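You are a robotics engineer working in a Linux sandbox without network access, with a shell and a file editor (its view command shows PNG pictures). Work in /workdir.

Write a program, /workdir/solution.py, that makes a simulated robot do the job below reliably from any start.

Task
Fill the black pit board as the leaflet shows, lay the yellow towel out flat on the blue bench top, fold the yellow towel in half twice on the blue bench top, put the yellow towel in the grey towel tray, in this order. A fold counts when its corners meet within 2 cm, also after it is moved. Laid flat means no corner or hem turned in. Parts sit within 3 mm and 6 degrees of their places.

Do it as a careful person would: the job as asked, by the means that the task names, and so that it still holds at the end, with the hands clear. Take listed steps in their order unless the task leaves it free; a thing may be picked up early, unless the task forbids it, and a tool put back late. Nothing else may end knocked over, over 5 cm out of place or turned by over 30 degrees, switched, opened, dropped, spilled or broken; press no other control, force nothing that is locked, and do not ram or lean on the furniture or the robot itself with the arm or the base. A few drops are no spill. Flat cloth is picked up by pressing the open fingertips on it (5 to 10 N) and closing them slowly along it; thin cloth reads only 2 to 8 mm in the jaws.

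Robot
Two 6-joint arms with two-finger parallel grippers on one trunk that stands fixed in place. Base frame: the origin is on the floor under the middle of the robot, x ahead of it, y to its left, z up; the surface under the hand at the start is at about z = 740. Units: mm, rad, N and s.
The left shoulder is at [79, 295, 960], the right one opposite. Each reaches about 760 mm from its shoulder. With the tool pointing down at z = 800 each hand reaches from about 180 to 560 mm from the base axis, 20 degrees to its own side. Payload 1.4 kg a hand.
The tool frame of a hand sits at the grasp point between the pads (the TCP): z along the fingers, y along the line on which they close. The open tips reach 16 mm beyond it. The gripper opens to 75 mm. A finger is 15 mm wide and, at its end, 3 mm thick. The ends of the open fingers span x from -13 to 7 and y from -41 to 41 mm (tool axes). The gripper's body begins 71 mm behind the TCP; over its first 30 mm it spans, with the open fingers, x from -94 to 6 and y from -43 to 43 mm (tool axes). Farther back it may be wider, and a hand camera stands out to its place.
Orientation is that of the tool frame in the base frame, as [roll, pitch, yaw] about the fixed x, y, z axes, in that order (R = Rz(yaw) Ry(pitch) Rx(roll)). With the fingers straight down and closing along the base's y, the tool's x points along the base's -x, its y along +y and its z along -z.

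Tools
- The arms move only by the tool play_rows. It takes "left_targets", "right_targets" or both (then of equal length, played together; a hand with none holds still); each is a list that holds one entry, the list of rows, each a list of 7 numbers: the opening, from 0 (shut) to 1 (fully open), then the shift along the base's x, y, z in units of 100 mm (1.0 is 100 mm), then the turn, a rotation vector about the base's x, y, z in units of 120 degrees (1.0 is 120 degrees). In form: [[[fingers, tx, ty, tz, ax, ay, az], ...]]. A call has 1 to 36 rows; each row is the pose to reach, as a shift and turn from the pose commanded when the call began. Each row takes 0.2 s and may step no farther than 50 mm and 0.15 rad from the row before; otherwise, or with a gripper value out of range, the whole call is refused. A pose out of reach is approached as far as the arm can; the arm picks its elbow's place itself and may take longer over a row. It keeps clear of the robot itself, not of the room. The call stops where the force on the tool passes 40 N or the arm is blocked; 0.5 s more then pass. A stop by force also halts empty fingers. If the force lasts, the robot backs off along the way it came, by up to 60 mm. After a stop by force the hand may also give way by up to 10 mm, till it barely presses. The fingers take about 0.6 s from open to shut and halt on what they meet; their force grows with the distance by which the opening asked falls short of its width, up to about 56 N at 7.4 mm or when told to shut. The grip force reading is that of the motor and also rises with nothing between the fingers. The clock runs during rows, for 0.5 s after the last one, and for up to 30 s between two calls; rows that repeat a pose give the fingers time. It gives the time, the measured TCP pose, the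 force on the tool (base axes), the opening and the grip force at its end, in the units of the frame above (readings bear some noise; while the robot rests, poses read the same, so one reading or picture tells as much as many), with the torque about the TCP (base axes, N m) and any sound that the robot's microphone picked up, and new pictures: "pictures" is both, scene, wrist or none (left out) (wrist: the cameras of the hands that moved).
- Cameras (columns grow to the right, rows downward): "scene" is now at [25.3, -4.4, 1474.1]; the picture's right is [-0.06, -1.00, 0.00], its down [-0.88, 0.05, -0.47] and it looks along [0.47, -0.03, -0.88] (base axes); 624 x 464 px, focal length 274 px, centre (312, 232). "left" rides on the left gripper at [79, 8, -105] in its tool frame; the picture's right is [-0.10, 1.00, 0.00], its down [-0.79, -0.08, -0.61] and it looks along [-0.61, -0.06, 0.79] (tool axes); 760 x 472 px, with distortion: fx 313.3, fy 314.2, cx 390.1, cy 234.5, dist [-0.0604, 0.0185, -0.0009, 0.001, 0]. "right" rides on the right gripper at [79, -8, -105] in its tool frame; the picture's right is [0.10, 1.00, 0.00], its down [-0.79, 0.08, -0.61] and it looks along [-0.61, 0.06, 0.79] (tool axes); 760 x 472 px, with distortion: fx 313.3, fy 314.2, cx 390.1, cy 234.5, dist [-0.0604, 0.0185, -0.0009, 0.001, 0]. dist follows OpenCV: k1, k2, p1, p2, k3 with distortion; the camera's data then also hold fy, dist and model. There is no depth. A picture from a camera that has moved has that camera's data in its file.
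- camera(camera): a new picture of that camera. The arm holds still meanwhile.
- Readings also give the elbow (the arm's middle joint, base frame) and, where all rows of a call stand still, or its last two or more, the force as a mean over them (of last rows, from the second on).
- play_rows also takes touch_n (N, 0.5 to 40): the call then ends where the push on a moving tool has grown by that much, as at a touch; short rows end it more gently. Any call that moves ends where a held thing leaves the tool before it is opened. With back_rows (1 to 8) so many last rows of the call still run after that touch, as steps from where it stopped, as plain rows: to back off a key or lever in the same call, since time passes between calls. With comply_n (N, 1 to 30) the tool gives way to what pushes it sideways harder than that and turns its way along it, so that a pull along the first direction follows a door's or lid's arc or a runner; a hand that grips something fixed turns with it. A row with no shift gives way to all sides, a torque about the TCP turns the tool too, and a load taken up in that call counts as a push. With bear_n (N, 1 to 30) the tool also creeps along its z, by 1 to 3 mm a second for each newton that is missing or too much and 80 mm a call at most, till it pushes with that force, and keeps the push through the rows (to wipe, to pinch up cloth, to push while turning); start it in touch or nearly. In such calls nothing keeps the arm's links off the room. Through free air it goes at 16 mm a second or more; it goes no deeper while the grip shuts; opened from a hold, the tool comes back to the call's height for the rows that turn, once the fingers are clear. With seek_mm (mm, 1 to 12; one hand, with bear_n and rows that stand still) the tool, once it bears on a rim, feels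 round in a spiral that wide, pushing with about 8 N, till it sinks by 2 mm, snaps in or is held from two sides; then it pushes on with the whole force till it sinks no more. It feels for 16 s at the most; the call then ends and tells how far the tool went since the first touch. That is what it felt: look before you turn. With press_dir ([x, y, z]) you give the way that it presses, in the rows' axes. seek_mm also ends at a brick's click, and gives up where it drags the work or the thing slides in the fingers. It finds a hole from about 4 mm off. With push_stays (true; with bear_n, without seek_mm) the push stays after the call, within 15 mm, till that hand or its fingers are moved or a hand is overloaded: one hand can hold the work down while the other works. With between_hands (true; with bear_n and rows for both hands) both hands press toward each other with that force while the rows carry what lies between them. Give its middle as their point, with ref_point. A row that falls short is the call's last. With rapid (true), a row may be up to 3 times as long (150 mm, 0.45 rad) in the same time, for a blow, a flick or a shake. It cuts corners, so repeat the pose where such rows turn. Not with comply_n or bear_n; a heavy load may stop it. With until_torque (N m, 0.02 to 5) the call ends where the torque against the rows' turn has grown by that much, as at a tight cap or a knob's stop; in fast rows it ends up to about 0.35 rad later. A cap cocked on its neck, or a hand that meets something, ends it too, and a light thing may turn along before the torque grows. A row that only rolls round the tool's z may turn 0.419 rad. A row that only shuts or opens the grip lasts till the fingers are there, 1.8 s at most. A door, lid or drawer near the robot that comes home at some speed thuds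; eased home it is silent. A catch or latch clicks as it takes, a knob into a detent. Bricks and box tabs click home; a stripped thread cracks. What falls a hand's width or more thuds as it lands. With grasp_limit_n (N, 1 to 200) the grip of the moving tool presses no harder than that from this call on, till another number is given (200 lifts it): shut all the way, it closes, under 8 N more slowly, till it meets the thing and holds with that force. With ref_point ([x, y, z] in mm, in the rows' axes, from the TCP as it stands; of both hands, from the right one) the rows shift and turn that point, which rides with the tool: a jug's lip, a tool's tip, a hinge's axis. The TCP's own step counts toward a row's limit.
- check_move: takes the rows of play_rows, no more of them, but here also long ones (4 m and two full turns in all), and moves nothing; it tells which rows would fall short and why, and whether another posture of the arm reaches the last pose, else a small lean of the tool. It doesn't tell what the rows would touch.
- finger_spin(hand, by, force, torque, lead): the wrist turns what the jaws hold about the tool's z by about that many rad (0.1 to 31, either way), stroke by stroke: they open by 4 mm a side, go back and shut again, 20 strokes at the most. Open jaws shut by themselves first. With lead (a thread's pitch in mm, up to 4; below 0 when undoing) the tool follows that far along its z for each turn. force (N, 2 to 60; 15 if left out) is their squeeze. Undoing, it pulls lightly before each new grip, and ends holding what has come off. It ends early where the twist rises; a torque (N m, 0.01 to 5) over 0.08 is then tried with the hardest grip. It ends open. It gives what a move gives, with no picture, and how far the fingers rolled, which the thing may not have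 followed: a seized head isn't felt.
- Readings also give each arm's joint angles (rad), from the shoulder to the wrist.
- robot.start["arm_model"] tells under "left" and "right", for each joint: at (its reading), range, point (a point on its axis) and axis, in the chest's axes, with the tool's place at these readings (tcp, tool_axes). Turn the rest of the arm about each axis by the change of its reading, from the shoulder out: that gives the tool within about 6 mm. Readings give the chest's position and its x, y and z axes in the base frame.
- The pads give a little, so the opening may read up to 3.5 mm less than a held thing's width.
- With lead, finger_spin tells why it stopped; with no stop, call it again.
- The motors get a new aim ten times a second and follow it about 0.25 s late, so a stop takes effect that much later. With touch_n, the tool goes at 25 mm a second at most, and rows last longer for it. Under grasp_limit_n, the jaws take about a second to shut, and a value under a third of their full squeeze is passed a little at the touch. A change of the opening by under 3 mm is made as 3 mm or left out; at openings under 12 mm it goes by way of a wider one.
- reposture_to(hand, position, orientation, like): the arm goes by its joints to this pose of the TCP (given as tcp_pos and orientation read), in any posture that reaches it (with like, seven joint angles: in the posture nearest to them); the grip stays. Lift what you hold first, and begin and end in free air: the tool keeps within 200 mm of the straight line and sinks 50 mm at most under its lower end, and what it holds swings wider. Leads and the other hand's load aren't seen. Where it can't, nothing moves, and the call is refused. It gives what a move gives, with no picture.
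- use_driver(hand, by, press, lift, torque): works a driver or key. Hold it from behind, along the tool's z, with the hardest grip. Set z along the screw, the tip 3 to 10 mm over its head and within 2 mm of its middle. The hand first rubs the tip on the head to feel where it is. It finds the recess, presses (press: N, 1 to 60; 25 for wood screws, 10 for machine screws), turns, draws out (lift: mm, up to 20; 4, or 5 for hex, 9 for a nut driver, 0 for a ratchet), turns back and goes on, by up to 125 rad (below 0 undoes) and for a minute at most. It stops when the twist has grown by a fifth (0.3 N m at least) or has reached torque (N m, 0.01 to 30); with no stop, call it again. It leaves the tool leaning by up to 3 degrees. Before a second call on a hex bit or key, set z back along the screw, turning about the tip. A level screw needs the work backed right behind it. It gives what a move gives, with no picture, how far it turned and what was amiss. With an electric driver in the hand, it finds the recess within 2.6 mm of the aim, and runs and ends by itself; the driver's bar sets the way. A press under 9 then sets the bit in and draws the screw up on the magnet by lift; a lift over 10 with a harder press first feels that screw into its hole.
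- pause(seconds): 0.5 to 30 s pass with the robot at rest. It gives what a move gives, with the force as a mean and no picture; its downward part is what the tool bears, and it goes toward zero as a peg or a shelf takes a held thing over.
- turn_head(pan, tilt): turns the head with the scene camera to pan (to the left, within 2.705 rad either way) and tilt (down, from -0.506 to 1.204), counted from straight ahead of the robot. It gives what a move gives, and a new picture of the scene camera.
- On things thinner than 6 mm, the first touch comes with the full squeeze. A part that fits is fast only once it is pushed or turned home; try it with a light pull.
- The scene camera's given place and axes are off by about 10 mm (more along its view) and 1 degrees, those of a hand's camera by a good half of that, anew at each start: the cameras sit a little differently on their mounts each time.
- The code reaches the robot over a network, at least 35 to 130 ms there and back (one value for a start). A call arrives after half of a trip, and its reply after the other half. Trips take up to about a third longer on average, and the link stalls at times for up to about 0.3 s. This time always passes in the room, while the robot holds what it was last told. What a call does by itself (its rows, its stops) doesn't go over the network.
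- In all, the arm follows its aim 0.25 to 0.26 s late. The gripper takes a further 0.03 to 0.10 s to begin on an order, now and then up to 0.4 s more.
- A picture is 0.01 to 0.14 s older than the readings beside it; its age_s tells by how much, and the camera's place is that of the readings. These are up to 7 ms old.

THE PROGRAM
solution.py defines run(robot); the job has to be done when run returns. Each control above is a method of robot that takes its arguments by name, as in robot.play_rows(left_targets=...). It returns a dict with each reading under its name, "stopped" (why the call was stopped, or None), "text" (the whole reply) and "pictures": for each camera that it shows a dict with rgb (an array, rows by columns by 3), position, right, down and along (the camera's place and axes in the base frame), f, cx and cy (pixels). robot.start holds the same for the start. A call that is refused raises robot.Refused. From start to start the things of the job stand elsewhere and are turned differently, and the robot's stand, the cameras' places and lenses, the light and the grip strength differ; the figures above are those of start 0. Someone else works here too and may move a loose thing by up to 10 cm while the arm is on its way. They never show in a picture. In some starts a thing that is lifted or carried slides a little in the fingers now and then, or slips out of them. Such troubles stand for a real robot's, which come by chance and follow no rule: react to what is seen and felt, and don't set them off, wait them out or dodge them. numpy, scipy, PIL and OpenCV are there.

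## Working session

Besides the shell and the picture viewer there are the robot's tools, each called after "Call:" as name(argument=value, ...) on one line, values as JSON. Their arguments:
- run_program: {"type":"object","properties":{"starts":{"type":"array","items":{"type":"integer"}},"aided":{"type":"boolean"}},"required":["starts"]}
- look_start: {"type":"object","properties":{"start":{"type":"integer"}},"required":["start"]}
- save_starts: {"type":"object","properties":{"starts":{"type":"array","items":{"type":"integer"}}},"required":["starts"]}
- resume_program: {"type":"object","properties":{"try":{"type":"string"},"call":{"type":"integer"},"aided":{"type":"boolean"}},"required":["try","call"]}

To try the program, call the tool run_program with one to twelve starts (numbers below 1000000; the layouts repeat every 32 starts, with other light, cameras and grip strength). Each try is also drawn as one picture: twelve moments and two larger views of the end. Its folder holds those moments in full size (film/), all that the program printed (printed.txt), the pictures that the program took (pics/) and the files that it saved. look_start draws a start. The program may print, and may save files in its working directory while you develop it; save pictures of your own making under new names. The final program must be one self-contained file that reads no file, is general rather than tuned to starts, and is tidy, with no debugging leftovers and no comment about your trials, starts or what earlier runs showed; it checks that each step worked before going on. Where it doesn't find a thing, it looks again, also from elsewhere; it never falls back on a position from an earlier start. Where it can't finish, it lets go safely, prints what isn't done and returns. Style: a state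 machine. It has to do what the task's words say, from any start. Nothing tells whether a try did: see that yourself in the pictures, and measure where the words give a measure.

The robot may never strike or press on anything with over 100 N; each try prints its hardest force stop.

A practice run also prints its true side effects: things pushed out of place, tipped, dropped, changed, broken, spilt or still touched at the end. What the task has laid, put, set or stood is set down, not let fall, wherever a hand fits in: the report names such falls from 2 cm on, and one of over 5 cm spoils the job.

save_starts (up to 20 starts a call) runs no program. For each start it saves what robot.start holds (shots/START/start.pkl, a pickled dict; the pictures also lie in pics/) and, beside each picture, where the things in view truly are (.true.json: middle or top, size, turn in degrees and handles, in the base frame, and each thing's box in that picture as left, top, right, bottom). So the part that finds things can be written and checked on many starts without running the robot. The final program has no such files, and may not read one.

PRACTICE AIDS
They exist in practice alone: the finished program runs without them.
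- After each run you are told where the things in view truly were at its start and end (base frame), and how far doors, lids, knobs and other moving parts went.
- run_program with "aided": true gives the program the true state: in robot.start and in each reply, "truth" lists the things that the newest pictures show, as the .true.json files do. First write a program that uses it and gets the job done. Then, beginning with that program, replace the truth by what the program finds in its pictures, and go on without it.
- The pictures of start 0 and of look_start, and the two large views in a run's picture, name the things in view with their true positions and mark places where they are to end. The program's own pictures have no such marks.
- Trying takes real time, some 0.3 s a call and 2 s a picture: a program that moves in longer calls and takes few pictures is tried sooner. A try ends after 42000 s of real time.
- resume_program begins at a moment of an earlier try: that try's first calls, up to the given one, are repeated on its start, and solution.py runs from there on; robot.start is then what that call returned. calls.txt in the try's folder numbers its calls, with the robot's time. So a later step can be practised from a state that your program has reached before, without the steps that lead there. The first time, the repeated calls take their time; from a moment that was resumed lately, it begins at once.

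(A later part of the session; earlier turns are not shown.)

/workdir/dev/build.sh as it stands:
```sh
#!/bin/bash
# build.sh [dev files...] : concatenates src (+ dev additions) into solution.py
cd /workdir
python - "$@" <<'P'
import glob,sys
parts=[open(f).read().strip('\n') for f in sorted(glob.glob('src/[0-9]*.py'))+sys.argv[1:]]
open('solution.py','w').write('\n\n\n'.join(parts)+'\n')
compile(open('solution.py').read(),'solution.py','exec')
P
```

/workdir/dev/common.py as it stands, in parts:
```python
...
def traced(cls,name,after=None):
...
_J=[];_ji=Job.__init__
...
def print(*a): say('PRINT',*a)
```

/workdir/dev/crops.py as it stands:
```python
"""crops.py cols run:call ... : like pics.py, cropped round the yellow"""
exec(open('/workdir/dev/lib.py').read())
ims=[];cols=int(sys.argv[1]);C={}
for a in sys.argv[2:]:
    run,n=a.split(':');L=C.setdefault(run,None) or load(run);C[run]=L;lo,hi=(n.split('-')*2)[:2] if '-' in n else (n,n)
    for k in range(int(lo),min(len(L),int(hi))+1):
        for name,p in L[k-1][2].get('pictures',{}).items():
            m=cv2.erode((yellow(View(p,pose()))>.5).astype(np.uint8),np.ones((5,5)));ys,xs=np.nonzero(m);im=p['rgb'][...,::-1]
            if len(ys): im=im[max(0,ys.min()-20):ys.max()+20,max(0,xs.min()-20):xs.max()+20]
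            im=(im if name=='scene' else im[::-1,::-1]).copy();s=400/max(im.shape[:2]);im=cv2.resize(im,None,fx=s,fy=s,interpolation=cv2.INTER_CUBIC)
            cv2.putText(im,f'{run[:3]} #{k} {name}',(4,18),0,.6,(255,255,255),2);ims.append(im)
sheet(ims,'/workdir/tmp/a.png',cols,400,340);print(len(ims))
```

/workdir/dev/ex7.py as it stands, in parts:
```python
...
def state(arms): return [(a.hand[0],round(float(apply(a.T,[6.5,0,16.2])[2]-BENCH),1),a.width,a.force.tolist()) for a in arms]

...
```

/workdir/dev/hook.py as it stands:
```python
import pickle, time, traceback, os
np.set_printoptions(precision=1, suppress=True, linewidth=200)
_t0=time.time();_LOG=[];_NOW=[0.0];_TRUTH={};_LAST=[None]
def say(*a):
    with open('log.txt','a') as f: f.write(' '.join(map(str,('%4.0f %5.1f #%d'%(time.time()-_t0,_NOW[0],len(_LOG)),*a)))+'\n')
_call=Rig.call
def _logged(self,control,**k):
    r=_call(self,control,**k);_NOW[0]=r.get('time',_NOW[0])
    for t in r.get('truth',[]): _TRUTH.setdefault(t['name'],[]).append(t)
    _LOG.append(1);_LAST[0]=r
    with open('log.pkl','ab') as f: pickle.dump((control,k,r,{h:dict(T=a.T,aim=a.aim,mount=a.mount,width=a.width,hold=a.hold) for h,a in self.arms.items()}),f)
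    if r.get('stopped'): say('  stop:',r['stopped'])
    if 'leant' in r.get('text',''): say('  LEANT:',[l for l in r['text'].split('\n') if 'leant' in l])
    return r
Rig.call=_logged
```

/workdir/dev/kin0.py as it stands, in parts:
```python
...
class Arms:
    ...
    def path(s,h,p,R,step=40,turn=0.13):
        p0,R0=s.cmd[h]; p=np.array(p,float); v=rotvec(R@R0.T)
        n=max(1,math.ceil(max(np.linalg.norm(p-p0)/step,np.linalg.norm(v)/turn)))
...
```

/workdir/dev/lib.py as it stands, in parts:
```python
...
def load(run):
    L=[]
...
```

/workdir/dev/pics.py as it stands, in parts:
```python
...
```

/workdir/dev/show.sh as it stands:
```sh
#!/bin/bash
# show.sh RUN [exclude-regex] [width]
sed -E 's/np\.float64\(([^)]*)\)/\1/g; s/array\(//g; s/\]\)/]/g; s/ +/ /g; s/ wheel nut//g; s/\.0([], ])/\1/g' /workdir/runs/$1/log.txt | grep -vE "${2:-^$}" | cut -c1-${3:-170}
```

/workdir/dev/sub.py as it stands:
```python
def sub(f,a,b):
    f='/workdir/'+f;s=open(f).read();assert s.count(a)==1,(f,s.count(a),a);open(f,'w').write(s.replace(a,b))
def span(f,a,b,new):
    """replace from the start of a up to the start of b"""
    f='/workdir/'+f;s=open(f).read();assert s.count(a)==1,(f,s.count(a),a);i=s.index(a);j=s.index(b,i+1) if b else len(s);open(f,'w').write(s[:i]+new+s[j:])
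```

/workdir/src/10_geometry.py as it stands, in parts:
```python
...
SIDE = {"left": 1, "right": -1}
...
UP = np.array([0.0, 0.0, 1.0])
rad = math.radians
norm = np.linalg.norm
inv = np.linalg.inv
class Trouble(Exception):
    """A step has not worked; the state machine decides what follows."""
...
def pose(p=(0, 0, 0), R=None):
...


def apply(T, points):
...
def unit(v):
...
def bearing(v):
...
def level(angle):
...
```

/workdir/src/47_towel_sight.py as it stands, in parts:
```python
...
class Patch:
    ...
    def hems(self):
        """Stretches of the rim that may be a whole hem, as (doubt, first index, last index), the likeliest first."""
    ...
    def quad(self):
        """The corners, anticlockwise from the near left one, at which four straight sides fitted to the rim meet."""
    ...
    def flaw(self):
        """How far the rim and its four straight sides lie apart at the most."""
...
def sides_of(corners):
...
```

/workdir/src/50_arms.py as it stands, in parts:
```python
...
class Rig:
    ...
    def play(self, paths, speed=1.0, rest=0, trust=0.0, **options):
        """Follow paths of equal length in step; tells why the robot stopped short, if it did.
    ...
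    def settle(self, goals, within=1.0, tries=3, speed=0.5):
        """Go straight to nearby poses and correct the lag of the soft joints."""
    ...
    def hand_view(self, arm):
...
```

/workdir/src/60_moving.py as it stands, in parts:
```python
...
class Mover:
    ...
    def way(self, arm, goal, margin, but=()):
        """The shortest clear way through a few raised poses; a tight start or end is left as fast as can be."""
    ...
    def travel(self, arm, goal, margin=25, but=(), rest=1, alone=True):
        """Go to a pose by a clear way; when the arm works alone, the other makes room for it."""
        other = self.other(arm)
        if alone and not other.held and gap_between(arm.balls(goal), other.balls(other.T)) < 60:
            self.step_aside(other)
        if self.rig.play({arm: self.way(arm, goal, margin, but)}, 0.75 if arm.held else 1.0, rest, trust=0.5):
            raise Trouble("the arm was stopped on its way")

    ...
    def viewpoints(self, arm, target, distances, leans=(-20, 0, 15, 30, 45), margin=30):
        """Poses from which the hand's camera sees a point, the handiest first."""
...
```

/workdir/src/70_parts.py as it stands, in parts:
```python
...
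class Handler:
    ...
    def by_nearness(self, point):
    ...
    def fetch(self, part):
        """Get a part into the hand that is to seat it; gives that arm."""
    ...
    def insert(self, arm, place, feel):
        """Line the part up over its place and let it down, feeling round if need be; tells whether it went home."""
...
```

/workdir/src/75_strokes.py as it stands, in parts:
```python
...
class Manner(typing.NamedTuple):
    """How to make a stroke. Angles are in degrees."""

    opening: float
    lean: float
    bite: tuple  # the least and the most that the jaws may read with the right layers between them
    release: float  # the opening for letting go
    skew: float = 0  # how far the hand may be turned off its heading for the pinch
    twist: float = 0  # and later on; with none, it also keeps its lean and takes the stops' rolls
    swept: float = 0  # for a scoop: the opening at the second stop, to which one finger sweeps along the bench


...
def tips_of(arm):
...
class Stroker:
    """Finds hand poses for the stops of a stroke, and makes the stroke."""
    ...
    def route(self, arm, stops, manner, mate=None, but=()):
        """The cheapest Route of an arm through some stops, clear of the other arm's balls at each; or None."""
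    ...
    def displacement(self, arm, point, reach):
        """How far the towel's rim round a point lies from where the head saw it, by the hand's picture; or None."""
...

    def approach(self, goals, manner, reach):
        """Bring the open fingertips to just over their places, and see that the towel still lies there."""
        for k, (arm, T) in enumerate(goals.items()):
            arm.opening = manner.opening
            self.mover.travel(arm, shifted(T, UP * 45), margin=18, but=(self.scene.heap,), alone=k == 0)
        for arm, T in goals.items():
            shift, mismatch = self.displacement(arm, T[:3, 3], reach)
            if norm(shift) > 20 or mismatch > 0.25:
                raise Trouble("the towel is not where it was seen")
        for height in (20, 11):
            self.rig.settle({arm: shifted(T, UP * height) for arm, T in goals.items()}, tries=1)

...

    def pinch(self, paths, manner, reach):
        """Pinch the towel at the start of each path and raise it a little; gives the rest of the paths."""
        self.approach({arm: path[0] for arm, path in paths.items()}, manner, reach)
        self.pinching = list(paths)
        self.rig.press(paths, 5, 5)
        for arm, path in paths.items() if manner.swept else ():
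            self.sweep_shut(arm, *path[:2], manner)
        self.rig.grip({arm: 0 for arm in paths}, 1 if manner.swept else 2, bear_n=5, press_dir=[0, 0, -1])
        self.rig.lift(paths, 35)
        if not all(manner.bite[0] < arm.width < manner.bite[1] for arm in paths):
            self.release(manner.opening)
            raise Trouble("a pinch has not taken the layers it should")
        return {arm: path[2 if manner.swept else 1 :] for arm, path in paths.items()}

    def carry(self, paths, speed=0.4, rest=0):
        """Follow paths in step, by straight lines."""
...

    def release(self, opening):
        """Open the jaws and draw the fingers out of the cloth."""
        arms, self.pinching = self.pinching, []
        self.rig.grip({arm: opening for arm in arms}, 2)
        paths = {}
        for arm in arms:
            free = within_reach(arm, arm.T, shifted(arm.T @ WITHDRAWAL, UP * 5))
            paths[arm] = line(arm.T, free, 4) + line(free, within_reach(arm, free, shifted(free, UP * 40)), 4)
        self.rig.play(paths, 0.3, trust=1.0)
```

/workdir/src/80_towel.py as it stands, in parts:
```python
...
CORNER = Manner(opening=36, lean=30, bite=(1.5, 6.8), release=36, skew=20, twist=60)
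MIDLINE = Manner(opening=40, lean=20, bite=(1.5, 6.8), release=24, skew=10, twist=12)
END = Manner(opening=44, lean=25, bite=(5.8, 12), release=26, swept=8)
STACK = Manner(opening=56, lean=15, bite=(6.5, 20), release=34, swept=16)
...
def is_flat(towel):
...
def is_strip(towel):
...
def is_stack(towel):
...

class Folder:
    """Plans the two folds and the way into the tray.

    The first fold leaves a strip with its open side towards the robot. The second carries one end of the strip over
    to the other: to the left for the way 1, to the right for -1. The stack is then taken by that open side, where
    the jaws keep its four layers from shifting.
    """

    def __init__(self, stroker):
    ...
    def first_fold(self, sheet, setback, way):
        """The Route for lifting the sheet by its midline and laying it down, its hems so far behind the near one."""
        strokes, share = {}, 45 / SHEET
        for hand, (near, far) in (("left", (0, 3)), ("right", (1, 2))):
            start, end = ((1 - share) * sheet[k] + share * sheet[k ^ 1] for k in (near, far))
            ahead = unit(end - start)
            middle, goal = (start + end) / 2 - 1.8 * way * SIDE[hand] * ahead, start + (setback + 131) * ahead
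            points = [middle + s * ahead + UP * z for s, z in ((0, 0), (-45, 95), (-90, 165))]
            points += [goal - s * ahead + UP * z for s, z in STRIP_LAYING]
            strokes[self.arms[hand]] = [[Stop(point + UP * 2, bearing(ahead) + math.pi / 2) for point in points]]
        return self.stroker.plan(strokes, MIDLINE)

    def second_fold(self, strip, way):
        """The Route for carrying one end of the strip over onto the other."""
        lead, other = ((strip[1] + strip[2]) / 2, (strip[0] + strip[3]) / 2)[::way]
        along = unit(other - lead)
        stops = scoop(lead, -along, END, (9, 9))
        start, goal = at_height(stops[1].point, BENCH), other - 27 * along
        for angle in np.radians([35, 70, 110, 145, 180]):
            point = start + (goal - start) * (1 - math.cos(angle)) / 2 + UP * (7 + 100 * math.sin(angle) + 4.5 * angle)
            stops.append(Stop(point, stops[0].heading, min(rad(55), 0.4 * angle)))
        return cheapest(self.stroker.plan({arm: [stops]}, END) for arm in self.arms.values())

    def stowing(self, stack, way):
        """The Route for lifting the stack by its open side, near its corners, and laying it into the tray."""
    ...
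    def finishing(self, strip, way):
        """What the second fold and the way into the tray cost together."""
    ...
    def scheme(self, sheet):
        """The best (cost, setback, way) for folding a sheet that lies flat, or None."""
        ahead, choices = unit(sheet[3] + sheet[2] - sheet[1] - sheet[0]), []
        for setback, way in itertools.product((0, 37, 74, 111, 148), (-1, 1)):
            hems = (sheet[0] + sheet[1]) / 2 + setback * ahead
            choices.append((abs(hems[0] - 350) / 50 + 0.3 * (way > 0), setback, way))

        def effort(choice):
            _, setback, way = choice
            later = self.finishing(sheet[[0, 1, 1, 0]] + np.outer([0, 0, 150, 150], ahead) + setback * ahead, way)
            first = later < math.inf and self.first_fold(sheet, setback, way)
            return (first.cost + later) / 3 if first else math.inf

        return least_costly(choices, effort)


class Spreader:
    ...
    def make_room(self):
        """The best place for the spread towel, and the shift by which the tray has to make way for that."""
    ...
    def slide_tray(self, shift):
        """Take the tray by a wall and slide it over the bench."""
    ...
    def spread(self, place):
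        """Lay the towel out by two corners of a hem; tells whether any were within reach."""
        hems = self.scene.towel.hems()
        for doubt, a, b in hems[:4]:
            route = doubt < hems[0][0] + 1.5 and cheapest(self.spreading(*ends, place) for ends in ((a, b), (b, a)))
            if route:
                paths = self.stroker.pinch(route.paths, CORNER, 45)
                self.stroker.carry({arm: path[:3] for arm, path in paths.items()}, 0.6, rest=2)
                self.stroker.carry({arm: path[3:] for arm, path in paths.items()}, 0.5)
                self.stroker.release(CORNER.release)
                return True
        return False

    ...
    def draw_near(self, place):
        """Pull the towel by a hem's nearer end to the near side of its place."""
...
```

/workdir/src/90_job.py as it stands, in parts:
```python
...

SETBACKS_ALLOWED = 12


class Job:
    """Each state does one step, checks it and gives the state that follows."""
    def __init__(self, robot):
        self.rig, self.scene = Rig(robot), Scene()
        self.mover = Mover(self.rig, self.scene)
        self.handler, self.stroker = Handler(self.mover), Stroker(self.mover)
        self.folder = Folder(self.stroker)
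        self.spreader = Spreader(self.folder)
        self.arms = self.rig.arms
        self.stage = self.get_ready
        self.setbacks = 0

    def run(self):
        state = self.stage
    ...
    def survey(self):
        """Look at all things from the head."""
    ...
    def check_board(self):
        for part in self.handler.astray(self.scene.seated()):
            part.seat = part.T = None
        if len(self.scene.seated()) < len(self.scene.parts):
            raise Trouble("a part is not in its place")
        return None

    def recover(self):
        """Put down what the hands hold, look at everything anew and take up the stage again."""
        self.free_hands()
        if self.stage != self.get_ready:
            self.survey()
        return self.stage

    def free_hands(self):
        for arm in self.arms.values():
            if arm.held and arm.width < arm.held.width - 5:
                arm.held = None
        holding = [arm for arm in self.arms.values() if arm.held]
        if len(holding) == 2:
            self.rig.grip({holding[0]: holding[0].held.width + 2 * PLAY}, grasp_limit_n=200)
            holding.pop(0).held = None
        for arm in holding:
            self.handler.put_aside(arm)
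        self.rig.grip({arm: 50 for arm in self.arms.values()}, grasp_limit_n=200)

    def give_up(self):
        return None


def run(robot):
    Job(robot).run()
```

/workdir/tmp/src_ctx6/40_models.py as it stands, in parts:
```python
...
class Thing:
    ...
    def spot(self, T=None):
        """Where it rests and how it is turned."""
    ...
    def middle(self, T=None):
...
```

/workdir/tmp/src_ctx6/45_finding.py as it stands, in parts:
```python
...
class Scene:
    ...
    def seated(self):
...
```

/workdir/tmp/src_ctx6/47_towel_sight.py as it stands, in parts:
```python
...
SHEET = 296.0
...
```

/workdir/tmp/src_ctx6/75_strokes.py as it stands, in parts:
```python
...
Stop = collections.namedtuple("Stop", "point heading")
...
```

```bash
cd /workdir; python - <<'E'
import sys;sys.path.insert(0,'dev')
from sub import *
f='src/90_job.py'
sub(f,'''        self.setbacks = 0

''','''        self.setbacks = self.folds = self.layings = 0
        self.tray_home = None

''')
sub(f,'''            raise Trouble("a part is not in its place")
        return None
''','''            raise Trouble("a part is not in its place")
        self.stage = self.see_towel
        return self.stage

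    def see_towel(self):
        """Check the last step by the towel's shape, and choose the next."""
        self.survey()
        towel = self.scene.towel
        if not towel:
            raise Trouble("the towel is not to be seen")
        if self.folds == 2 and is_stack(towel):
            return self.put_tray_back if lies_in(self.scene.tray, towel) else self.stow
        if self.folds == 1 and is_strip(towel):
            return self.fold_again
        self.folds = 0
        return self.fold if is_flat(towel) and self.folder.scheme(towel.quad()) else self.lay_out

    def lay_out(self):
        self.layings += 1
        if self.layings > LAYINGS_ALLOWED:
            return self.give_up
        place, shift = self.spreader.make_room()
        if shift.any():
            self.tray_home = self.scene.tray.spot()[0] if self.tray_home is None else self.tray_home
            self.spreader.slide_tray(shift)
        elif not self.spreader.spread(place):
            self.spreader.draw_near(place)
        return self.see_towel

    def fold(self):
        sheet = self.scene.towel.quad()
        self.stroker.stroke(self.folder.first_fold(sheet, *self.folder.scheme(sheet)[1:]), MIDLINE)
        self.folds = 1
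        return self.see_towel

    def fold_again(self):
        strip = self.scene.towel.quad()
        costs = {way: self.folder.finishing(strip, way) + 2 * (way != self.folder.way) for way in (1, -1)}
        self.folder.way = min(costs, key=costs.get)
        self.stroker.stroke(self.folder.second_fold(strip, self.folder.way), END)
        self.folds = 2
        return self.see_towel

    def stow(self):
        self.stroker.stroke(self.folder.stowing(self.scene.towel.quad(), self.folder.way), STACK)
        return self.see_towel

    def put_tray_back(self):
        shift = np.zeros(3) if self.tray_home is None else self.tray_home - self.scene.tray.spot()[0]
        if norm(shift) < 20:
            return None
        self.spreader.slide_tray(shift)
        return self.see_towel
''')
sub(f,'''        self.stroker.stroke(self.folder.first_fold(sheet, *self.folder.scheme(sheet)[1:]), MIDLINE)
''','''        _, setback, self.way = self.folder.scheme(sheet)
        self.stroker.stroke(self.folder.first_fold(sheet, setback, self.way), MIDLINE)
''')
s=open(f).read().replace('self.folder.way','self.way').replace("        self.tray_home = None\n","        self.tray_home = self.way = None\n").replace("SETBACKS_ALLOWED = 12\n","SETBACKS_ALLOWED = 12\nLAYINGS_ALLOWED = 12\n");open(f,'w').write(s)
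sub('src/80_towel.py','''class Folder:''','''def lies_in(tray, towel):
    return (abs(apply(inv(tray.T), towel.rim)[:, :2]) < [122, 117]).all()


class Folder:''')
sub('src/75_strokes.py','''    def release(self, opening):''','''    def stroke(self, route, manner):
        """Make a stroke that has to end at just the right place."""
        if not route:
            raise Trouble("the towel is out of reach")
        paths = self.pinch(route.paths, manner, 150)
        self.carry(paths)
        self.rig.settle({arm: path[-1] for arm, path in paths.items()}, tries=1, speed=0.3)
        self.release(manner.release)

    def release(self, opening):''')
E
cat > dev/towel_log.py <<'E'
def corners_now():
    t=_TRUTH['yellow towel'][-1];return np.array(t['own_corners'])+getattr(_J[0],'frame',0),t
def cs():
    if not _TRUTH: return ''
    J=_J[0];c=corners_now()[0];d=cdist(c,c)
    if d.max()<90:
        c=c[np.argsort(c[:,2])];return 'at %s rel %s GAP %.0f flat %.0f'%((c[0]-[0,0,740]).round().astype(int).tolist(),(c[1:]-c[0]).round().astype(int).tolist(),d.max(),cdist(c[:,:2],c[:,:2]).max())
    if np.sort(d,1)[:,1].max()<60:
        P=sorted({tuple(sorted((i,np.argsort(d[i])[1]),key=lambda k:c[k,2])) for i in range(4)},key=lambda p:-c[p[0],1])
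        return 'pairs '+' '.join('%s+%s'%((c[a]-[0,0,740]).round().astype(int).tolist(),(c[b]-c[a]).round().astype(int).tolist()) for a,b in P)
    return str((c-[0,0,740]).round().astype(int).tolist())
def towel_note(label):
    J=_J[0];P=J.scene.towel
    if not P: return say(label,'no towel')
    q=P.quad();m='%s area %.3f sides %s flaw %.0f q01 %s'%(label,P.area/SHEET**2,norm(sides_of(q),axis=1).round().astype(int),P.flaw(),q[:2,:2].round().astype(int).tolist())
    if _TRUTH: m+=' | open %.2f %s'%(corners_now()[1]['lies_open'],cs())
    say(m.replace(', ',','))
def sty(T):
    h=bearing(np.cross(T[:3,1],UP));return '%d/%d/%d'%(round(math.degrees(h)),round(math.degrees(math.asin(T[:3,2]@level(h)))),round(math.degrees(math.asin(T[2,1]))))
def _ends(P): return (apply(P[-1],[0,0,16.2])-[0,0,740]).round().astype(int)
traced(Stroker,'displacement',lambda S,r,a,p,reach:(a.hand[0],r[0][:2],round(float(r[1]),2)))
traced(Stroker,'pinch',lambda S,r,paths,m,reach:([(a.hand[0],_ends(P[:1])[:2],sty(P[0]),sty(P[-1]),a.width,(tips_of(a)-apply(P[1 if m.swept else 0],[0,0,16.2])).round()) for a,P in paths.items()],cs()))
traced(Stroker,'carry',lambda S,r,paths,*a,**k:([(a.hand[0],_ends(P),(a.T[:3,3]-P[-1][:3,3]).round(),a.width) for a,P in paths.items()],cs()))
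_rel=Stroker.release
def _release(S,o): say('letgo',[(a.hand[0],_ends([a.T]),a.width) for a in S.pinching],cs());_rel(S,o)
Stroker.release=_release
traced(Spreader,'slide_tray',lambda F,r,s:s);traced(Spreader,'draw_near');traced(Spreader,'make_room',lambda F,r:(r[0].middle[:2],round(r[0].turn,1),r[1][:2]))
traced(Job,'see_towel',lambda J,r:towel_note('>'+r.__name__))
E
cat > dev/lab.py <<'E'
def run(robot):
  try:
    G=globals();G['robot']=robot
    q=open('/workdir/dev/queue.txt').read().split('\n');open('/workdir/dev/queue.txt','w').write('\n'.join(q[1:]));G['LINE']=q[0];say('LINE',LINE)
    exec(compile(open('/workdir/dev/variant.py').read(),'variant','exec'),G)
  except Exception: say(traceback.format_exc())
def restore(run,folds=0,way=None):
    global J,F,S,K,L,R
    st=pickle.load(open(f'/workdir/runs/{run}/state.pkl','rb'));J=Job(robot);F=J.folder;S=J.scene;K=F.stroker;L,R=J.arms['left'],J.arms['right']
    for h,d in st['arms'].items(): J.arms[h].__dict__.update(d);J.arms[h].opening=J.arms[h].width
    J.rig.head_error,S.bench.T,S.board.T,J.frame=st['head'],st['bench'],st['board'],st['frame'];J.folds,J.way=folds,way;J.stage=J.see_towel
def steps(n):
    for _ in range(n):
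        s=J.see_towel()
        if s==J.put_tray_back: break
        s()
    else: J.see_towel()
    peek(J.handler.by_nearness(S.towel.middle)[0],S.towel.middle-[40,0,0])
def peek(a,target):
    room=J.mover.room(a)
    for T in J.mover.viewpoints(a,target,(200,260,330),leans=(30,45,60)):
        if room(T)>25: J.rig.play({a:J.mover.way(a,T,20)},rest=1,trust=.5);return J.rig.hand_view(a)
E
cp dev/variant.py tmp/variant_ctx6.py; echo 'exec(LINE)' > dev/variant.py
dev/build.sh dev/hook.py dev/common.py dev/towel_log.py dev/lab.py; sed -n 117,123p runs/016_start1/calls.txt | cut -c1-100
python dev/dry.py 016_start1 120 "restore('016_start1');steps(3)" | cut -c1-600; cut -c1-250 tmp/rp_start1/log.txt
```

```text
117 205.8 s play_rows
118 207.3 s play_rows
119 208.7 s play_rows
120 212.2 s play_rows
121 212.3 s camera
122 218.6 s play_rows
123 221.8 s play_rows
OK restore('016_start1');steps(3) []
   3 212.2 #2 >lay_out area 0.970 sides [285 291 296 294] flaw 7 q01 [[314,185],[319,-100]] | open 0.98 [[603,196,6],[310,188,5],[314,-101,4],[607,-101,4]]
   4 212.2 #2 make_room (array([495.,  50.]), np.float64(0.2), array([  0., -30.]))
   4 212.2 #8 letgo [('r', array([ 571, -160,   12]), 7)] [[603, 196, 6], [310, 188, 5], [314, -101, 4], [607, -101, 4]]
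   4 212.2 #10 slide_tray [  0. -30.   0.]
   7 212.2 #12 >lay_out area 0.970 sides [285 291 296 294] flaw 7 q01 [[314,185],[319,-100]] | open 0.98 [[603,196,6],[310,188,5],[314,-101,4],[607,-101,4]]
   8 212.2 #12 make_room (array([495.,  50.]), np.float64(0.2), array([  0., -30.]))
   9 212.2 #18 letgo [('r', array([ 571, -160,   12]), 7)] [[603, 196, 6], [310, 188, 5], [314, -101, 4], [607, -101, 4]]
   9 212.2 #20 slide_tray [  0. -30.   0.]
  12 212.2 #22 >lay_out area 0.970 sides [285 291 296 294] flaw 7 q01 [[314,185],[319,-100]] | open 0.98 [[603,196,6],[310,188,5],[314,-101,4],[607,-101,4]]
  13 212.2 #22 make_room (array([495.,  50.]), np.float64(0.2), array([  0., -30.]))
  13 212.2 #28 letgo [('r', array([ 571, -160,   12]), 7)] [[603, 196, 6], [310, 188, 5], [314, -101, 4], [607, -101, 4]]
  13 212.2 #30 slide_tray [  0. -30.   0.]
  16 212.2 #32 >lay_out area 0.970 sides [285 291 296 294] flaw 7 q01 [[314,185],[319,-100]] | open 0.98 [[603,196,6],[310,188,5],[314,-101,4],[607,-101,4]]
```

```bash
cd /workdir; python dev/dry.py 016_start1 120 "
restore('016_start1');J.survey();q=S.towel.quad();ahead=np.array([1.,0,0])
for rm in (0,1):
  if rm:
    for p in S.parts: p.T=None
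  for sb in (0,37,74,111,148):
    st=q[[0,1,1,0]]+np.outer([0,0,150,150],ahead)+sb*ahead
    say(rm,sb,[(w,(F.second_fold(st,w) or [None])[0],F.finishing(st,w),(F.first_fold(q,sb,w) or [None])[0]) for w in (1,-1)])
" | tail -1 | cut -c1-100; sed 's/np.float64//g; s/\(\.[0-9]\)[0-9]*/\1/g' tmp/rp_start1/log.txt
```

```text
 []
   3 212.2 #2 0 0 [(1, None, inf, (0.3)), (-1, None, inf, (0.3))]
   4 212.2 #2 0 37 [(1, None, inf, (0.3)), (-1, None, inf, (0.3))]
   4 212.2 #2 0 74 [(1, None, inf, (0.3)), (-1, None, inf, (0.3))]
   4 212.2 #2 0 111 [(1, None, inf, (0.5)), (-1, None, inf, (0.5))]
   4 212.2 #2 0 148 [(1, None, inf, (0.6)), (-1, None, inf, (0.6))]
   5 212.2 #2 1 0 [(1, (0.3), (0.8), (0.3)), (-1, None, inf, (0.3))]
   5 212.2 #2 1 37 [(1, (0.5), (1.0), (0.3)), (-1, None, inf, (0.3))]
   5 212.2 #2 1 74 [(1, (2.7), (3.5), (0.3)), (-1, None, inf, (0.3))]
   5 212.2 #2 1 111 [(1, None, inf, (0.5)), (-1, None, inf, (0.5))]
   5 212.2 #2 1 148 [(1, None, inf, (0.6)), (-1, None, inf, (0.6))]
```

```bash
cd /workdir; python - <<'E'
import sys;sys.path.insert(0,'dev')
from sub import *
sub('dev/lab.py','def steps(n):','''def seated(*names):
    for p in S.parts:
        if any(n in p.name for n in names): p.seat=pose(p.seats[0])
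def seat(name):
    J.survey();J.handler.seat(J.handler.fetch([p for p in S.parts if name in p.name][0]))
def steps(n):''')
E
dev/build.sh dev/hook.py dev/common.py dev/towel_log.py dev/lab.py; echo "restore('016_start1');seated('valve');seat('socket');steps(3)" > dev/queue.txt
```

```text
(no output)
```

Call:
resume_program(try="016_start1", call=120, aided=true)

```text
start 1: the program ran to its end; ended at 284 s after 41 calls; force stops 0; side effects: none; picture: runs/031_start1/film.png
truly, at the start (base frame, mm): black pit board middle [580.0, 337.0, 763.0], turned -154.0 degrees; red wheel nut middle [366.0, 477.0, 750.0], turned 8.0 degrees; red wheel nut middle [472.0, 564.0, 750.0], turned -87.0 degrees; blue wheel nut middle [356.0, 359.0, 750.0], turned 19.0 degrees; blue wheel nut middle [420.0, 636.0, 750.0], turned 39.0 degrees; wheel nut socket middle [389.0, 247.0, 761.0], turned 28.0 degrees; orange paint marker middle [355.0, -227.0, 747.0], turned 2.0 degrees; green valve tool middle [347.0, -69.0, 746.0], turned 160.0 degrees; tyre pressure tester middle [425.0, -207.0, 747.0], turned -9.0 degrees; yellow towel middle [589.0, -4.0, 759.0], its own corners [[558.0, 65.0, 743.0], [474.0, -20.0, 743.0], [722.0, -113.0, 743.0], [623.0, 96.0, 744.0]], 38% lying open; tray top [567.0, -243.0, 744.0], turned -89.0 degrees; grey towel tray middle [567.0, -243.0, 752.0], turned -89.0 degrees
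truly, at the end (base frame, mm): black pit board middle [580.0, 337.0, 763.0], turned -154.0 degrees; red wheel nut middle [366.0, 477.0, 750.0], turned 8.0 degrees; red wheel nut middle [472.0, 564.0, 750.0], turned -87.0 degrees; blue wheel nut middle [356.0, 359.0, 750.0], turned 19.0 degrees; blue wheel nut middle [420.0, 636.0, 750.0], turned 39.0 degrees; wheel nut socket middle [564.0, 371.0, 775.0], turned 27.0 degrees; orange paint marker middle [355.0, -227.0, 747.0], turned 2.0 degrees; green valve tool middle [599.0, 300.0, 800.0], turned 87.0 degrees; tyre pressure tester middle [425.0, -207.0, 747.0], turned -9.0 degrees; yellow towel middle [429.0, 47.0, 747.0], its own corners [[370.0, 194.0, 743.0], [352.0, 193.0, 747.0], [350.0, -99.0, 743.0], [366.0, -79.0, 743.0]], 51% lying open; blue bench top top [648.0, 80.0, 740.0], turned -90.0 degrees; tray top [567.0, -243.0, 744.0], turned -89.0 degrees; grey towel tray middle [567.0, -243.0, 752.0], turned -89.0 degrees
```

```bash
cd /workdir; dev/show.sh 031_start1 'inspect|sight|lower' 250
```

```text
 998 0 #0 LINE restore('016_start1');seated('valve');seat('socket');steps(3)
1035 226.3 #11 pick l w31.4 hold [10.5 0. 44.5] tilt -20.0
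1075 235.6 #22 seat ('valve tool', ([-0.9, -0.4, 46. ], 0, [580, 337, 763], -154.0), 0.93, [('soc', 1.0), ('val', 0.61)]
1085 239.2 #24 >fold area 0.970 sides [285 291 296 294] flaw 7 q01 [[314,185],[319,-100]] | open 0.98 [[603,196,6],[310,188,5],[314,-101,4],[607,-101,4]]
1113 249.9 #27 displacement ('l', [-2.5, -2.5], 0.01)
1114 249.9 #28 displacement ('r', [-2.5, 2.5], 0.01)
1205 261.6 #33 pinch ([('l', [459, 139], '-88/15/0', '-88/15/0', 3.6, [-1., -1., 17.]), ('r', [466, -50], '90/15/0', '90/15/0', 3.8, [-2., 1., 13.])], '[[589, 197, 8], [331, 191, 5], [334, -103, 5], [597, -96, 4]]')
1291 268.8 #34 carry ([('l', [482, 140, 18], [-1., -1., 6.], 3.6), ('r', [486, -50, 18], [-1., 0., 6.], 3.8)], 'pairs [372, 194, 3]+[-18, -1, 4] [367, -79, 3]+[-15, -20, 0] [352, -99, 3]+[15, 20, 0]')
1302 269.6 #35 letgo [('l', [483, 140, 18], 3.6), ('r', [486, -49, 18], 3.8)] pairs [372, 194, 3]+[-19, -1, 4] [367, -79, 3]+[-15, -20, 0] [352, -99, 3]+[15, 20, 0]
1346 277.1 #39 >fold_again area 0.520 sides [295 153 292 158] flaw 7 q01 [[351,195],[351,-100]] | open 0.51 pairs [371,194,3]+[-18,-1,4] [367,-79,3]+[-16,-20,0] [351,-99,3]+[16,20,0]
1363 283.8 #41 displacement ('l', [25. , -2.5], 0.03)
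1363 283.8 #41 pinch TROUBLE the towel is not where it was seen
1363 283.8 #41 Traceback (most recent call last):
 File "solution.py", line 2518, in run
 exec(compile(open('/workdir/dev/variant.py').read(),'variant','exec'),G)
 ~~~~^^^^^^^^^^^^^^^^^^^^^^^^^^^^^^^^^^^^^^^^^^^^^^^^^^^^^^^^^^^^^^^^^^^^
 File "variant", line 1, in <module>
 File "<string>", line 1, in <module>
 File "solution.py", line 2534, in steps
 s()
 ~^^
 File "solution.py", line 2381, in fold_again
 self.stroker.stroke(self.folder.second_fold(strip, self.way), END)
 ~~~~~~~~~~~~~~~~~~~^^^^^^^^^^^^^^^^^^^^^^^^^^^^^^^^^^^^^^^^^^^^^^^
 File "solution.py", line 1992, in stroke
 paths = self.pinch(route.paths, manner, 150)
 File "solution.py", line 2449, in g
 try: r=f(self,*a,**k)
 ~^^^^^^^^^^^^^
 File "solution.py", line 1970, in pinch
 self.approach({arm: path[0] for arm, path in paths.items()}, manner, reach)
 ~~~~~~~~~~~~~^^^^^^^^^^^^^^^^^^^^^^^^^^^^^^^^^^^^^^^^^^^^^^^^^^^^^^^^^^^^^^
 File "solution.py", line 1956, in approach
 raise Trouble("the towel is not where it was seen")
<run_path>.Trouble: the towel is not where it was seen
```

```bash
cd /workdir; python dev/crops.py 4 031_start1:24-45
```

```text
5
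```

View /workdir/tmp/a.png

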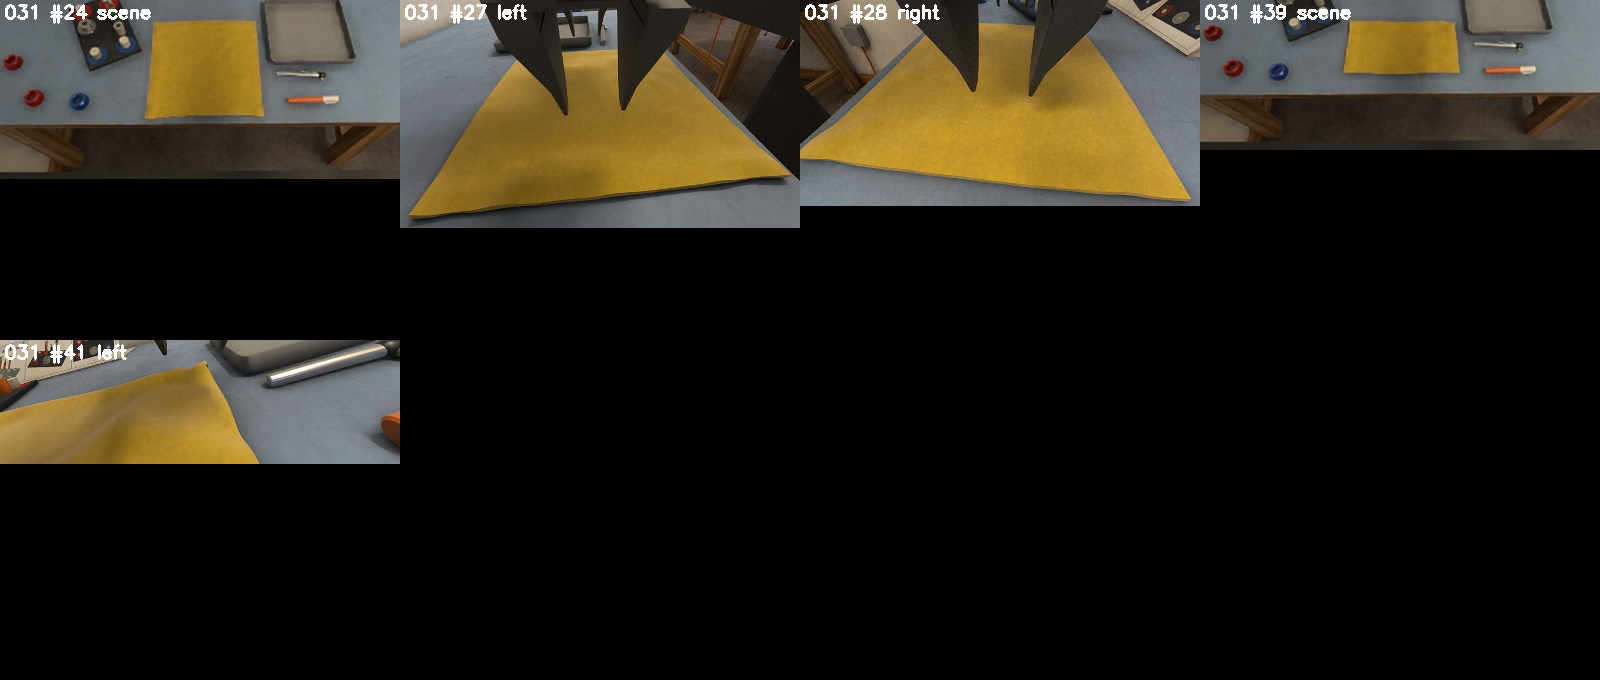

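```bash
cd /workdir; python - <<'E'
import sys;sys.path.insert(0,'dev')
from sub import *
sub('src/80_towel.py','strokes, share = {}, 45 / SHEET','strokes, share = {}, 24 / SHEET')
sub('src/80_towel.py','(start + end) / 2 - 1.8 * way * SIDE[hand] * ahead','(start + end) / 2 - (2 + 2.2 * way * SIDE[hand]) * ahead')
sub('src/75_strokes.py','''    skew: float = 0 ''','''    sight: float = 50  # how far round the fingers the hand's camera checks the rim
    skew: float = 0 ''')
s=open('src/75_strokes.py').read()
s=s.replace('def approach(self, goals, manner, reach)','def approach(self, goals, manner)').replace('self.displacement(arm, T[:3, 3], reach)','self.displacement(arm, T[:3, 3], manner.sight)').replace('def pinch(self, paths, manner, reach)','def pinch(self, paths, manner)').replace('paths.items()}, manner, reach)','paths.items()}, manner)').replace('route.paths, manner, 150)','route.paths, manner)')
open('src/75_strokes.py','w').write(s)
s=open('src/80_towel.py').read().replace('CORNER, 45)','CORNER)').replace('release=24, skew=10','release=24, sight=180, skew=10');open('src/80_towel.py','w').write(s)
sub('dev/towel_log.py','lambda S,r,paths,m,reach:','lambda S,r,paths,m:')
E
dev/build.sh dev/hook.py dev/common.py dev/towel_log.py dev/lab.py; echo "restore('016_start1');seated('valve');seat('socket');steps(3)" > dev/queue.txt
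```

```text
(no output)
```

Call:
resume_program(try="016_start1", call=120, aided=true)

```text
start 1: the program ran to its end; ended at 330 s after 68 calls; force stops 0; side effects: none; picture: runs/032_start1/film.png
truly, at the start (base frame, mm): black pit board middle [580.0, 337.0, 763.0], turned -154.0 degrees; red wheel nut middle [366.0, 477.0, 750.0], turned 8.0 degrees; red wheel nut middle [472.0, 564.0, 750.0], turned -87.0 degrees; blue wheel nut middle [356.0, 359.0, 750.0], turned 19.0 degrees; blue wheel nut middle [420.0, 636.0, 750.0], turned 39.0 degrees; wheel nut socket middle [389.0, 247.0, 761.0], turned 28.0 degrees; orange paint marker middle [355.0, -227.0, 747.0], turned 2.0 degrees; green valve tool middle [347.0, -69.0, 746.0], turned 160.0 degrees; tyre pressure tester middle [425.0, -207.0, 747.0], turned -9.0 degrees; yellow towel middle [589.0, -4.0, 759.0], its own corners [[558.0, 65.0, 743.0], [474.0, -20.0, 743.0], [722.0, -113.0, 743.0], [623.0, 96.0, 744.0]], 38% lying open; tray top [567.0, -243.0, 744.0], turned -89.0 degrees; grey towel tray middle [567.0, -243.0, 752.0], turned -89.0 degrees
truly, at the end (base frame, mm): black pit board middle [580.0, 337.0, 763.0], turned -154.0 degrees; red wheel nut middle [366.0, 477.0, 750.0], turned 8.0 degrees; red wheel nut middle [472.0, 564.0, 750.0], turned -87.0 degrees; blue wheel nut middle [356.0, 359.0, 750.0], turned 19.0 degrees; wheel nut socket middle [564.0, 371.0, 775.0], turned 26.0 degrees; orange paint marker middle [355.0, -227.0, 747.0], turned 2.0 degrees; green valve tool middle [599.0, 300.0, 800.0], turned 87.0 degrees; tyre pressure tester middle [425.0, -207.0, 747.0], turned -9.0 degrees; yellow towel middle [421.0, 129.0, 753.0],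 its own corners [[359.0, 193.0, 743.0], [343.0, 194.0, 747.0], [359.0, 220.0, 750.0], [362.0, 202.0, 772.0]], 28% lying open; blue bench top top [648.0, 80.0, 740.0], turned -90.0 degrees; tray top [567.0, -243.0, 744.0], turned -89.0 degrees; grey towel tray middle [567.0, -243.0, 752.0], turned -89.0 degrees
```

```bash
cd /workdir; dev/show.sh 032_start1 'inspect|sight|lower|pick|seat|\^|File' 250;  python dev/crops.py 4 032_start1:30-99
```

```text
 90 237.3 #26 at_home ('valve tool', 0.59)
 102 240.9 #28 >fold area 0.970 sides [285 291 296 294] flaw 7 q01 [[314,185],[319,-100]] | open 0.98 [[603,196,6],[310,188,5],[314,-101,4],[607,-101,4]]
 132 251.4 #31 displacement ('l', [-0. , -2.5], 0.02)
 133 251.4 #32 displacement ('r', [-2.5, -0. ], 0.01)
 213 259.1 #37 pinch ([('l', [457, 160], '-88/15/0', '-88/15/0', 3.8, [-2., -1., 19.]), ('r', [464, -71], '90/15/0', '90/15/0', 3.6, [-3., 1., 18.])], '[[581, 196, 9], [330, 192, 6], [332, -105, 5], [593, -99, 4]]')
 310 266.3 #38 carry ([('l', [482, 161, 18], [ 2., -0., 5.], 3.8), ('r', [486, -71, 18], [0., 1., 5.], 3.6)], 'pairs [373, 194, 3]+[-15, 0, 4] [378, -103, 3]+[-23, 0, 3]')
 322 267.1 #39 letgo [('l', [484, 160, 19], 3.8), ('r', [487, -71, 19], 3.6)] pairs [373, 194, 3]+[-15, 0, 4] [378, -103, 3]+[-23, 0, 3]
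 361 274.4 #43 >fold_again area 0.522 sides [298 156 296 153] flaw 9 q01 [[354,194],[349,-104]] | open 0.50 pairs [373,194,3]+[-15,0,4] [378,-103,3]+[-24,0,3]
 377 281.3 #45 displacement ('l', [ 2.5, -0. ], 0.01)
 462 289.8 #51 pinch ([('l', [432, -90], '-1/42/9', '-1/42/-55', 6.8, [1., 2., 9.])], 'pairs [370, 182, 3]+[-15, 0, 5] [386, -95, 17]+[-24, -5, 7]')
 523 295.6 #52 carry ([('l', [435, 170, 24], [-0., -1., 4.], 5.9)], 'at [370, 182, 3] rel [[-15, 0, 4], [-4, 14, 34], [16, -15, 41]] GAP 51 flat 35')
 531 296.4 #53 letgo [('l', [436, 171, 25], 6.0)] at [370, 182, 3] rel [[-15, 0, 4], [-3, 13, 35], [18, -14, 41]] GAP 52 flat 36
 559 303.7 #57 >lay_out area 0.314 sides [166 167 160 173] flaw 12 q01 [[356,213],[350,46]] | open 0.27 at [365,183,3] rel [[-4,28,2],[-16,-1,4],[10,10,18]] GAP 32 flat 31
 560 303.7 #57 make_room ([465., 50.], 0, [0., 0.])
 583 315.7 #60 displacement ('l', [-0., 5.], 0.02)
 584 315.7 #61 displacement ('r', [-17.5, 5. ], 0.01)
 674 327 #66 letgo [('l', [372, 197, 36], 3.0), ('r', [504, 78, 8], 0.0)] at [361, 188, 3] rel [[-17, -1, 3], [12, 8, 21], [14, 9, 41]] GAP 50 flat 33
 691 330.4 #68 pinch TROUBLE a pinch has not taken the layers it should
 691 330.4 #68 Traceback (most recent call last):
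 exec(compile(open('/workdir/dev/variant.py').read(),'variant','exec'),G)
 s()
 elif not self.spreader.spread(place):
 paths = self.stroker.pinch(route.paths, CORNER)
 try: r=f(self,*a,**k)
 raise Trouble("a pinch has not taken the layers it should")
<run_path>.Trouble: a pinch has not taken the layers it should

7
```

View /workdir/tmp/a.png

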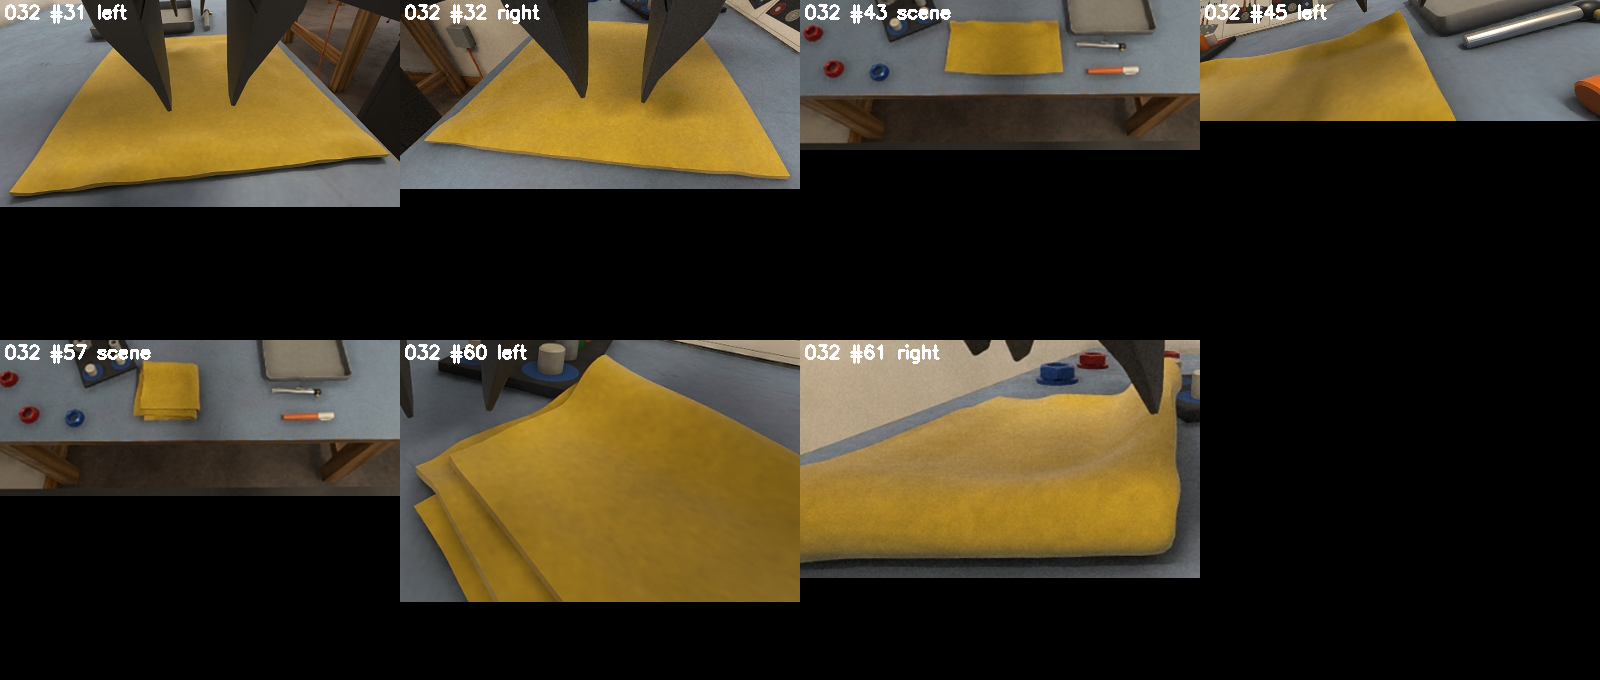

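```bash
cd /workdir; cat > dev/tips.py <<'E'
"""tips.py RUN hand lo hi : fingertip centre, style, aim and corners after each call"""
exec(open('/workdir/dev/lib.py').read())
run,h,lo,hi=sys.argv[1],sys.argv[2],int(sys.argv[3]),int(sys.argv[4]);L=load(run)
def sty(T):
    b=bearing(np.cross(T[:3,1],UP));return '%.0f/%.1f/%.1f'%(math.degrees(b),math.degrees(math.asin(T[:3,2]@unit(np.cross(T[:3,1],UP)))),math.degrees(math.asin(T[2,1])))
for n in range(lo,hi+1):
    c,k,r,st=L[n-1];T=st[h]['T'];t=[x for x in r.get('truth',[]) if x['name']=='yellow towel']
    print(n,c[:4],len(k.get(h+'_targets',[[]])[0]),k.get('bear_n',''),(apply(T,[0,0,16.2])-[0,0,740]).round(1),sty(T),'w',st[h]['width'],r.get(h+'_ft_force'),(np.array(t[0]['own_corners'])-[0,0,740]).astype(int).tolist() if t else '')
E
python dev/tips.py 032_start1 left 44 56
```

```text
44 play 19  [433.1 -89.7  57.1] -1/42.1/8.4 w 43.6 [0.6, 0.5, -0.1] [[372, 194, 3], [357, 194, 7], [353, -103, 6], [377, -103, 3]]
45 came 0  [433.1 -89.7  57.1] -1/42.1/8.4 w 43.6 None [[372, 194, 3], [357, 194, 7], [353, -103, 6], [377, -103, 3]]
46 play 2  [430.9 -89.5  28.4] -1/41.8/9.2 w 43.6 [-1.1, 2.0, -0.9] [[372, 194, 3], [357, 194, 7], [353, -103, 6], [377, -103, 3]]
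47 play 1  [431.3 -90.   19. ] -1/41.8/9.2 w 43.6 [-0.2, 0.7, -0.2] [[372, 194, 3], [357, 194, 7], [353, -103, 6], [377, -103, 3]]
48 play 5 5 [432.2 -90.4  10.1] -1/42.2/9.1 w 43.4 [-0.5, 0.6, 3.1] [[372, 194, 3], [357, 194, 7], [353, -103, 6], [377, -103, 3]]
49 play 7 5 [438.8 -82.8   9.8] -0/45.1/7.8 w 9.4 [-1.0, -1.9, 4.9] [[369, 182, 3], [354, 181, 7], [368, -112, 14], [390, -108, 7]]
50 play 1 5 [439.7 -82.    9.9] -0/45.0/7.8 w 7.0 [-1.7, -0.2, 4.2] [[369, 182, 3], [354, 181, 7], [369, -111, 15], [392, -107, 7]]
51 play 2  [432.6 -70.3  20.2] -0/42.7/9.8 w 6.8 [1.2, -3.0, 0.2] [[369, 182, 3], [354, 182, 8], [361, -100, 24], [385, -95, 17]]
52 play 26  [434.9 169.6  27.4] -2/42.9/-54.6 w 5.9 [-1.1, -0.7, 0.9] [[369, 182, 3], [354, 182, 7], [365, 196, 37], [385, 167, 44]]
53 play 1  [435.8 170.7  24.6] -2/42.4/-55.4 w 6.0 [-0.9, -0.3, 1.4] [[369, 182, 3], [354, 182, 7], [366, 195, 38], [387, 168, 44]]
54 play 2  [434.6 169.5  24.1] -1/42.3/-55.9 w 25.7 [0.7, -1.2, 0.7] [[369, 183, 3], [353, 182, 7], [367, 211, 20], [385, 176, 44]]
55 play 8  [404.5 199.2  84.7] 0/41.0/-55.8 w 25.7 [-0.5, -0.2, -0.4] [[364, 183, 3], [348, 182, 7], [360, 211, 5], [374, 193, 21]]
56 play 15  [296.2 299.6 558.9] 0/89.8/-0.1 w 25.7 [1.1, -0.5, -1.5] [[364, 183, 3], [348, 182, 7], [360, 211, 5], [374, 193, 21]]
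```

```bash
cd /workdir; python - <<'E'
import sys;sys.path.insert(0,'dev')
from sub import *
sub('src/80_towel.py','(start + end) / 2 - (2 + 2.2 * way * SIDE[hand]) * ahead','(start + end) / 2 - 7 * ahead')
sub('src/80_towel.py','''            strokes[self.arms[hand]] = [[Stop(point + UP * 2, bearing(ahead) + math.pi / 2) for point in points]]
''','''            heading = bearing(ahead) + math.pi / 2 + way * rad(14)
            strokes[self.arms[hand]] = [[Stop(point + UP * 2, heading) for point in points]]
''')
sub('src/80_towel.py','release=24, sight=180, skew=10, twist=12','release=24, sight=180, twist=6')
sub('src/80_towel.py','other - 27 * along','other - 43 * along + 4 * unit(strip[0] - strip[3])')
sub('src/80_towel.py','abs(hems[0] - 350) / 50','abs(hems[0] - 330) / 80')
sub('dev/towel_log.py',"cs());_rel(S,o)","cs());[S.rig.hand_view(a) for a in S.pinching if o==END.release];_rel(S,o)")
E
dev/build.sh dev/hook.py dev/common.py dev/towel_log.py dev/lab.py; echo "restore('016_start1');seated('valve');seat('socket');steps(3)" > dev/queue.txt
```

```text
(no output)
```

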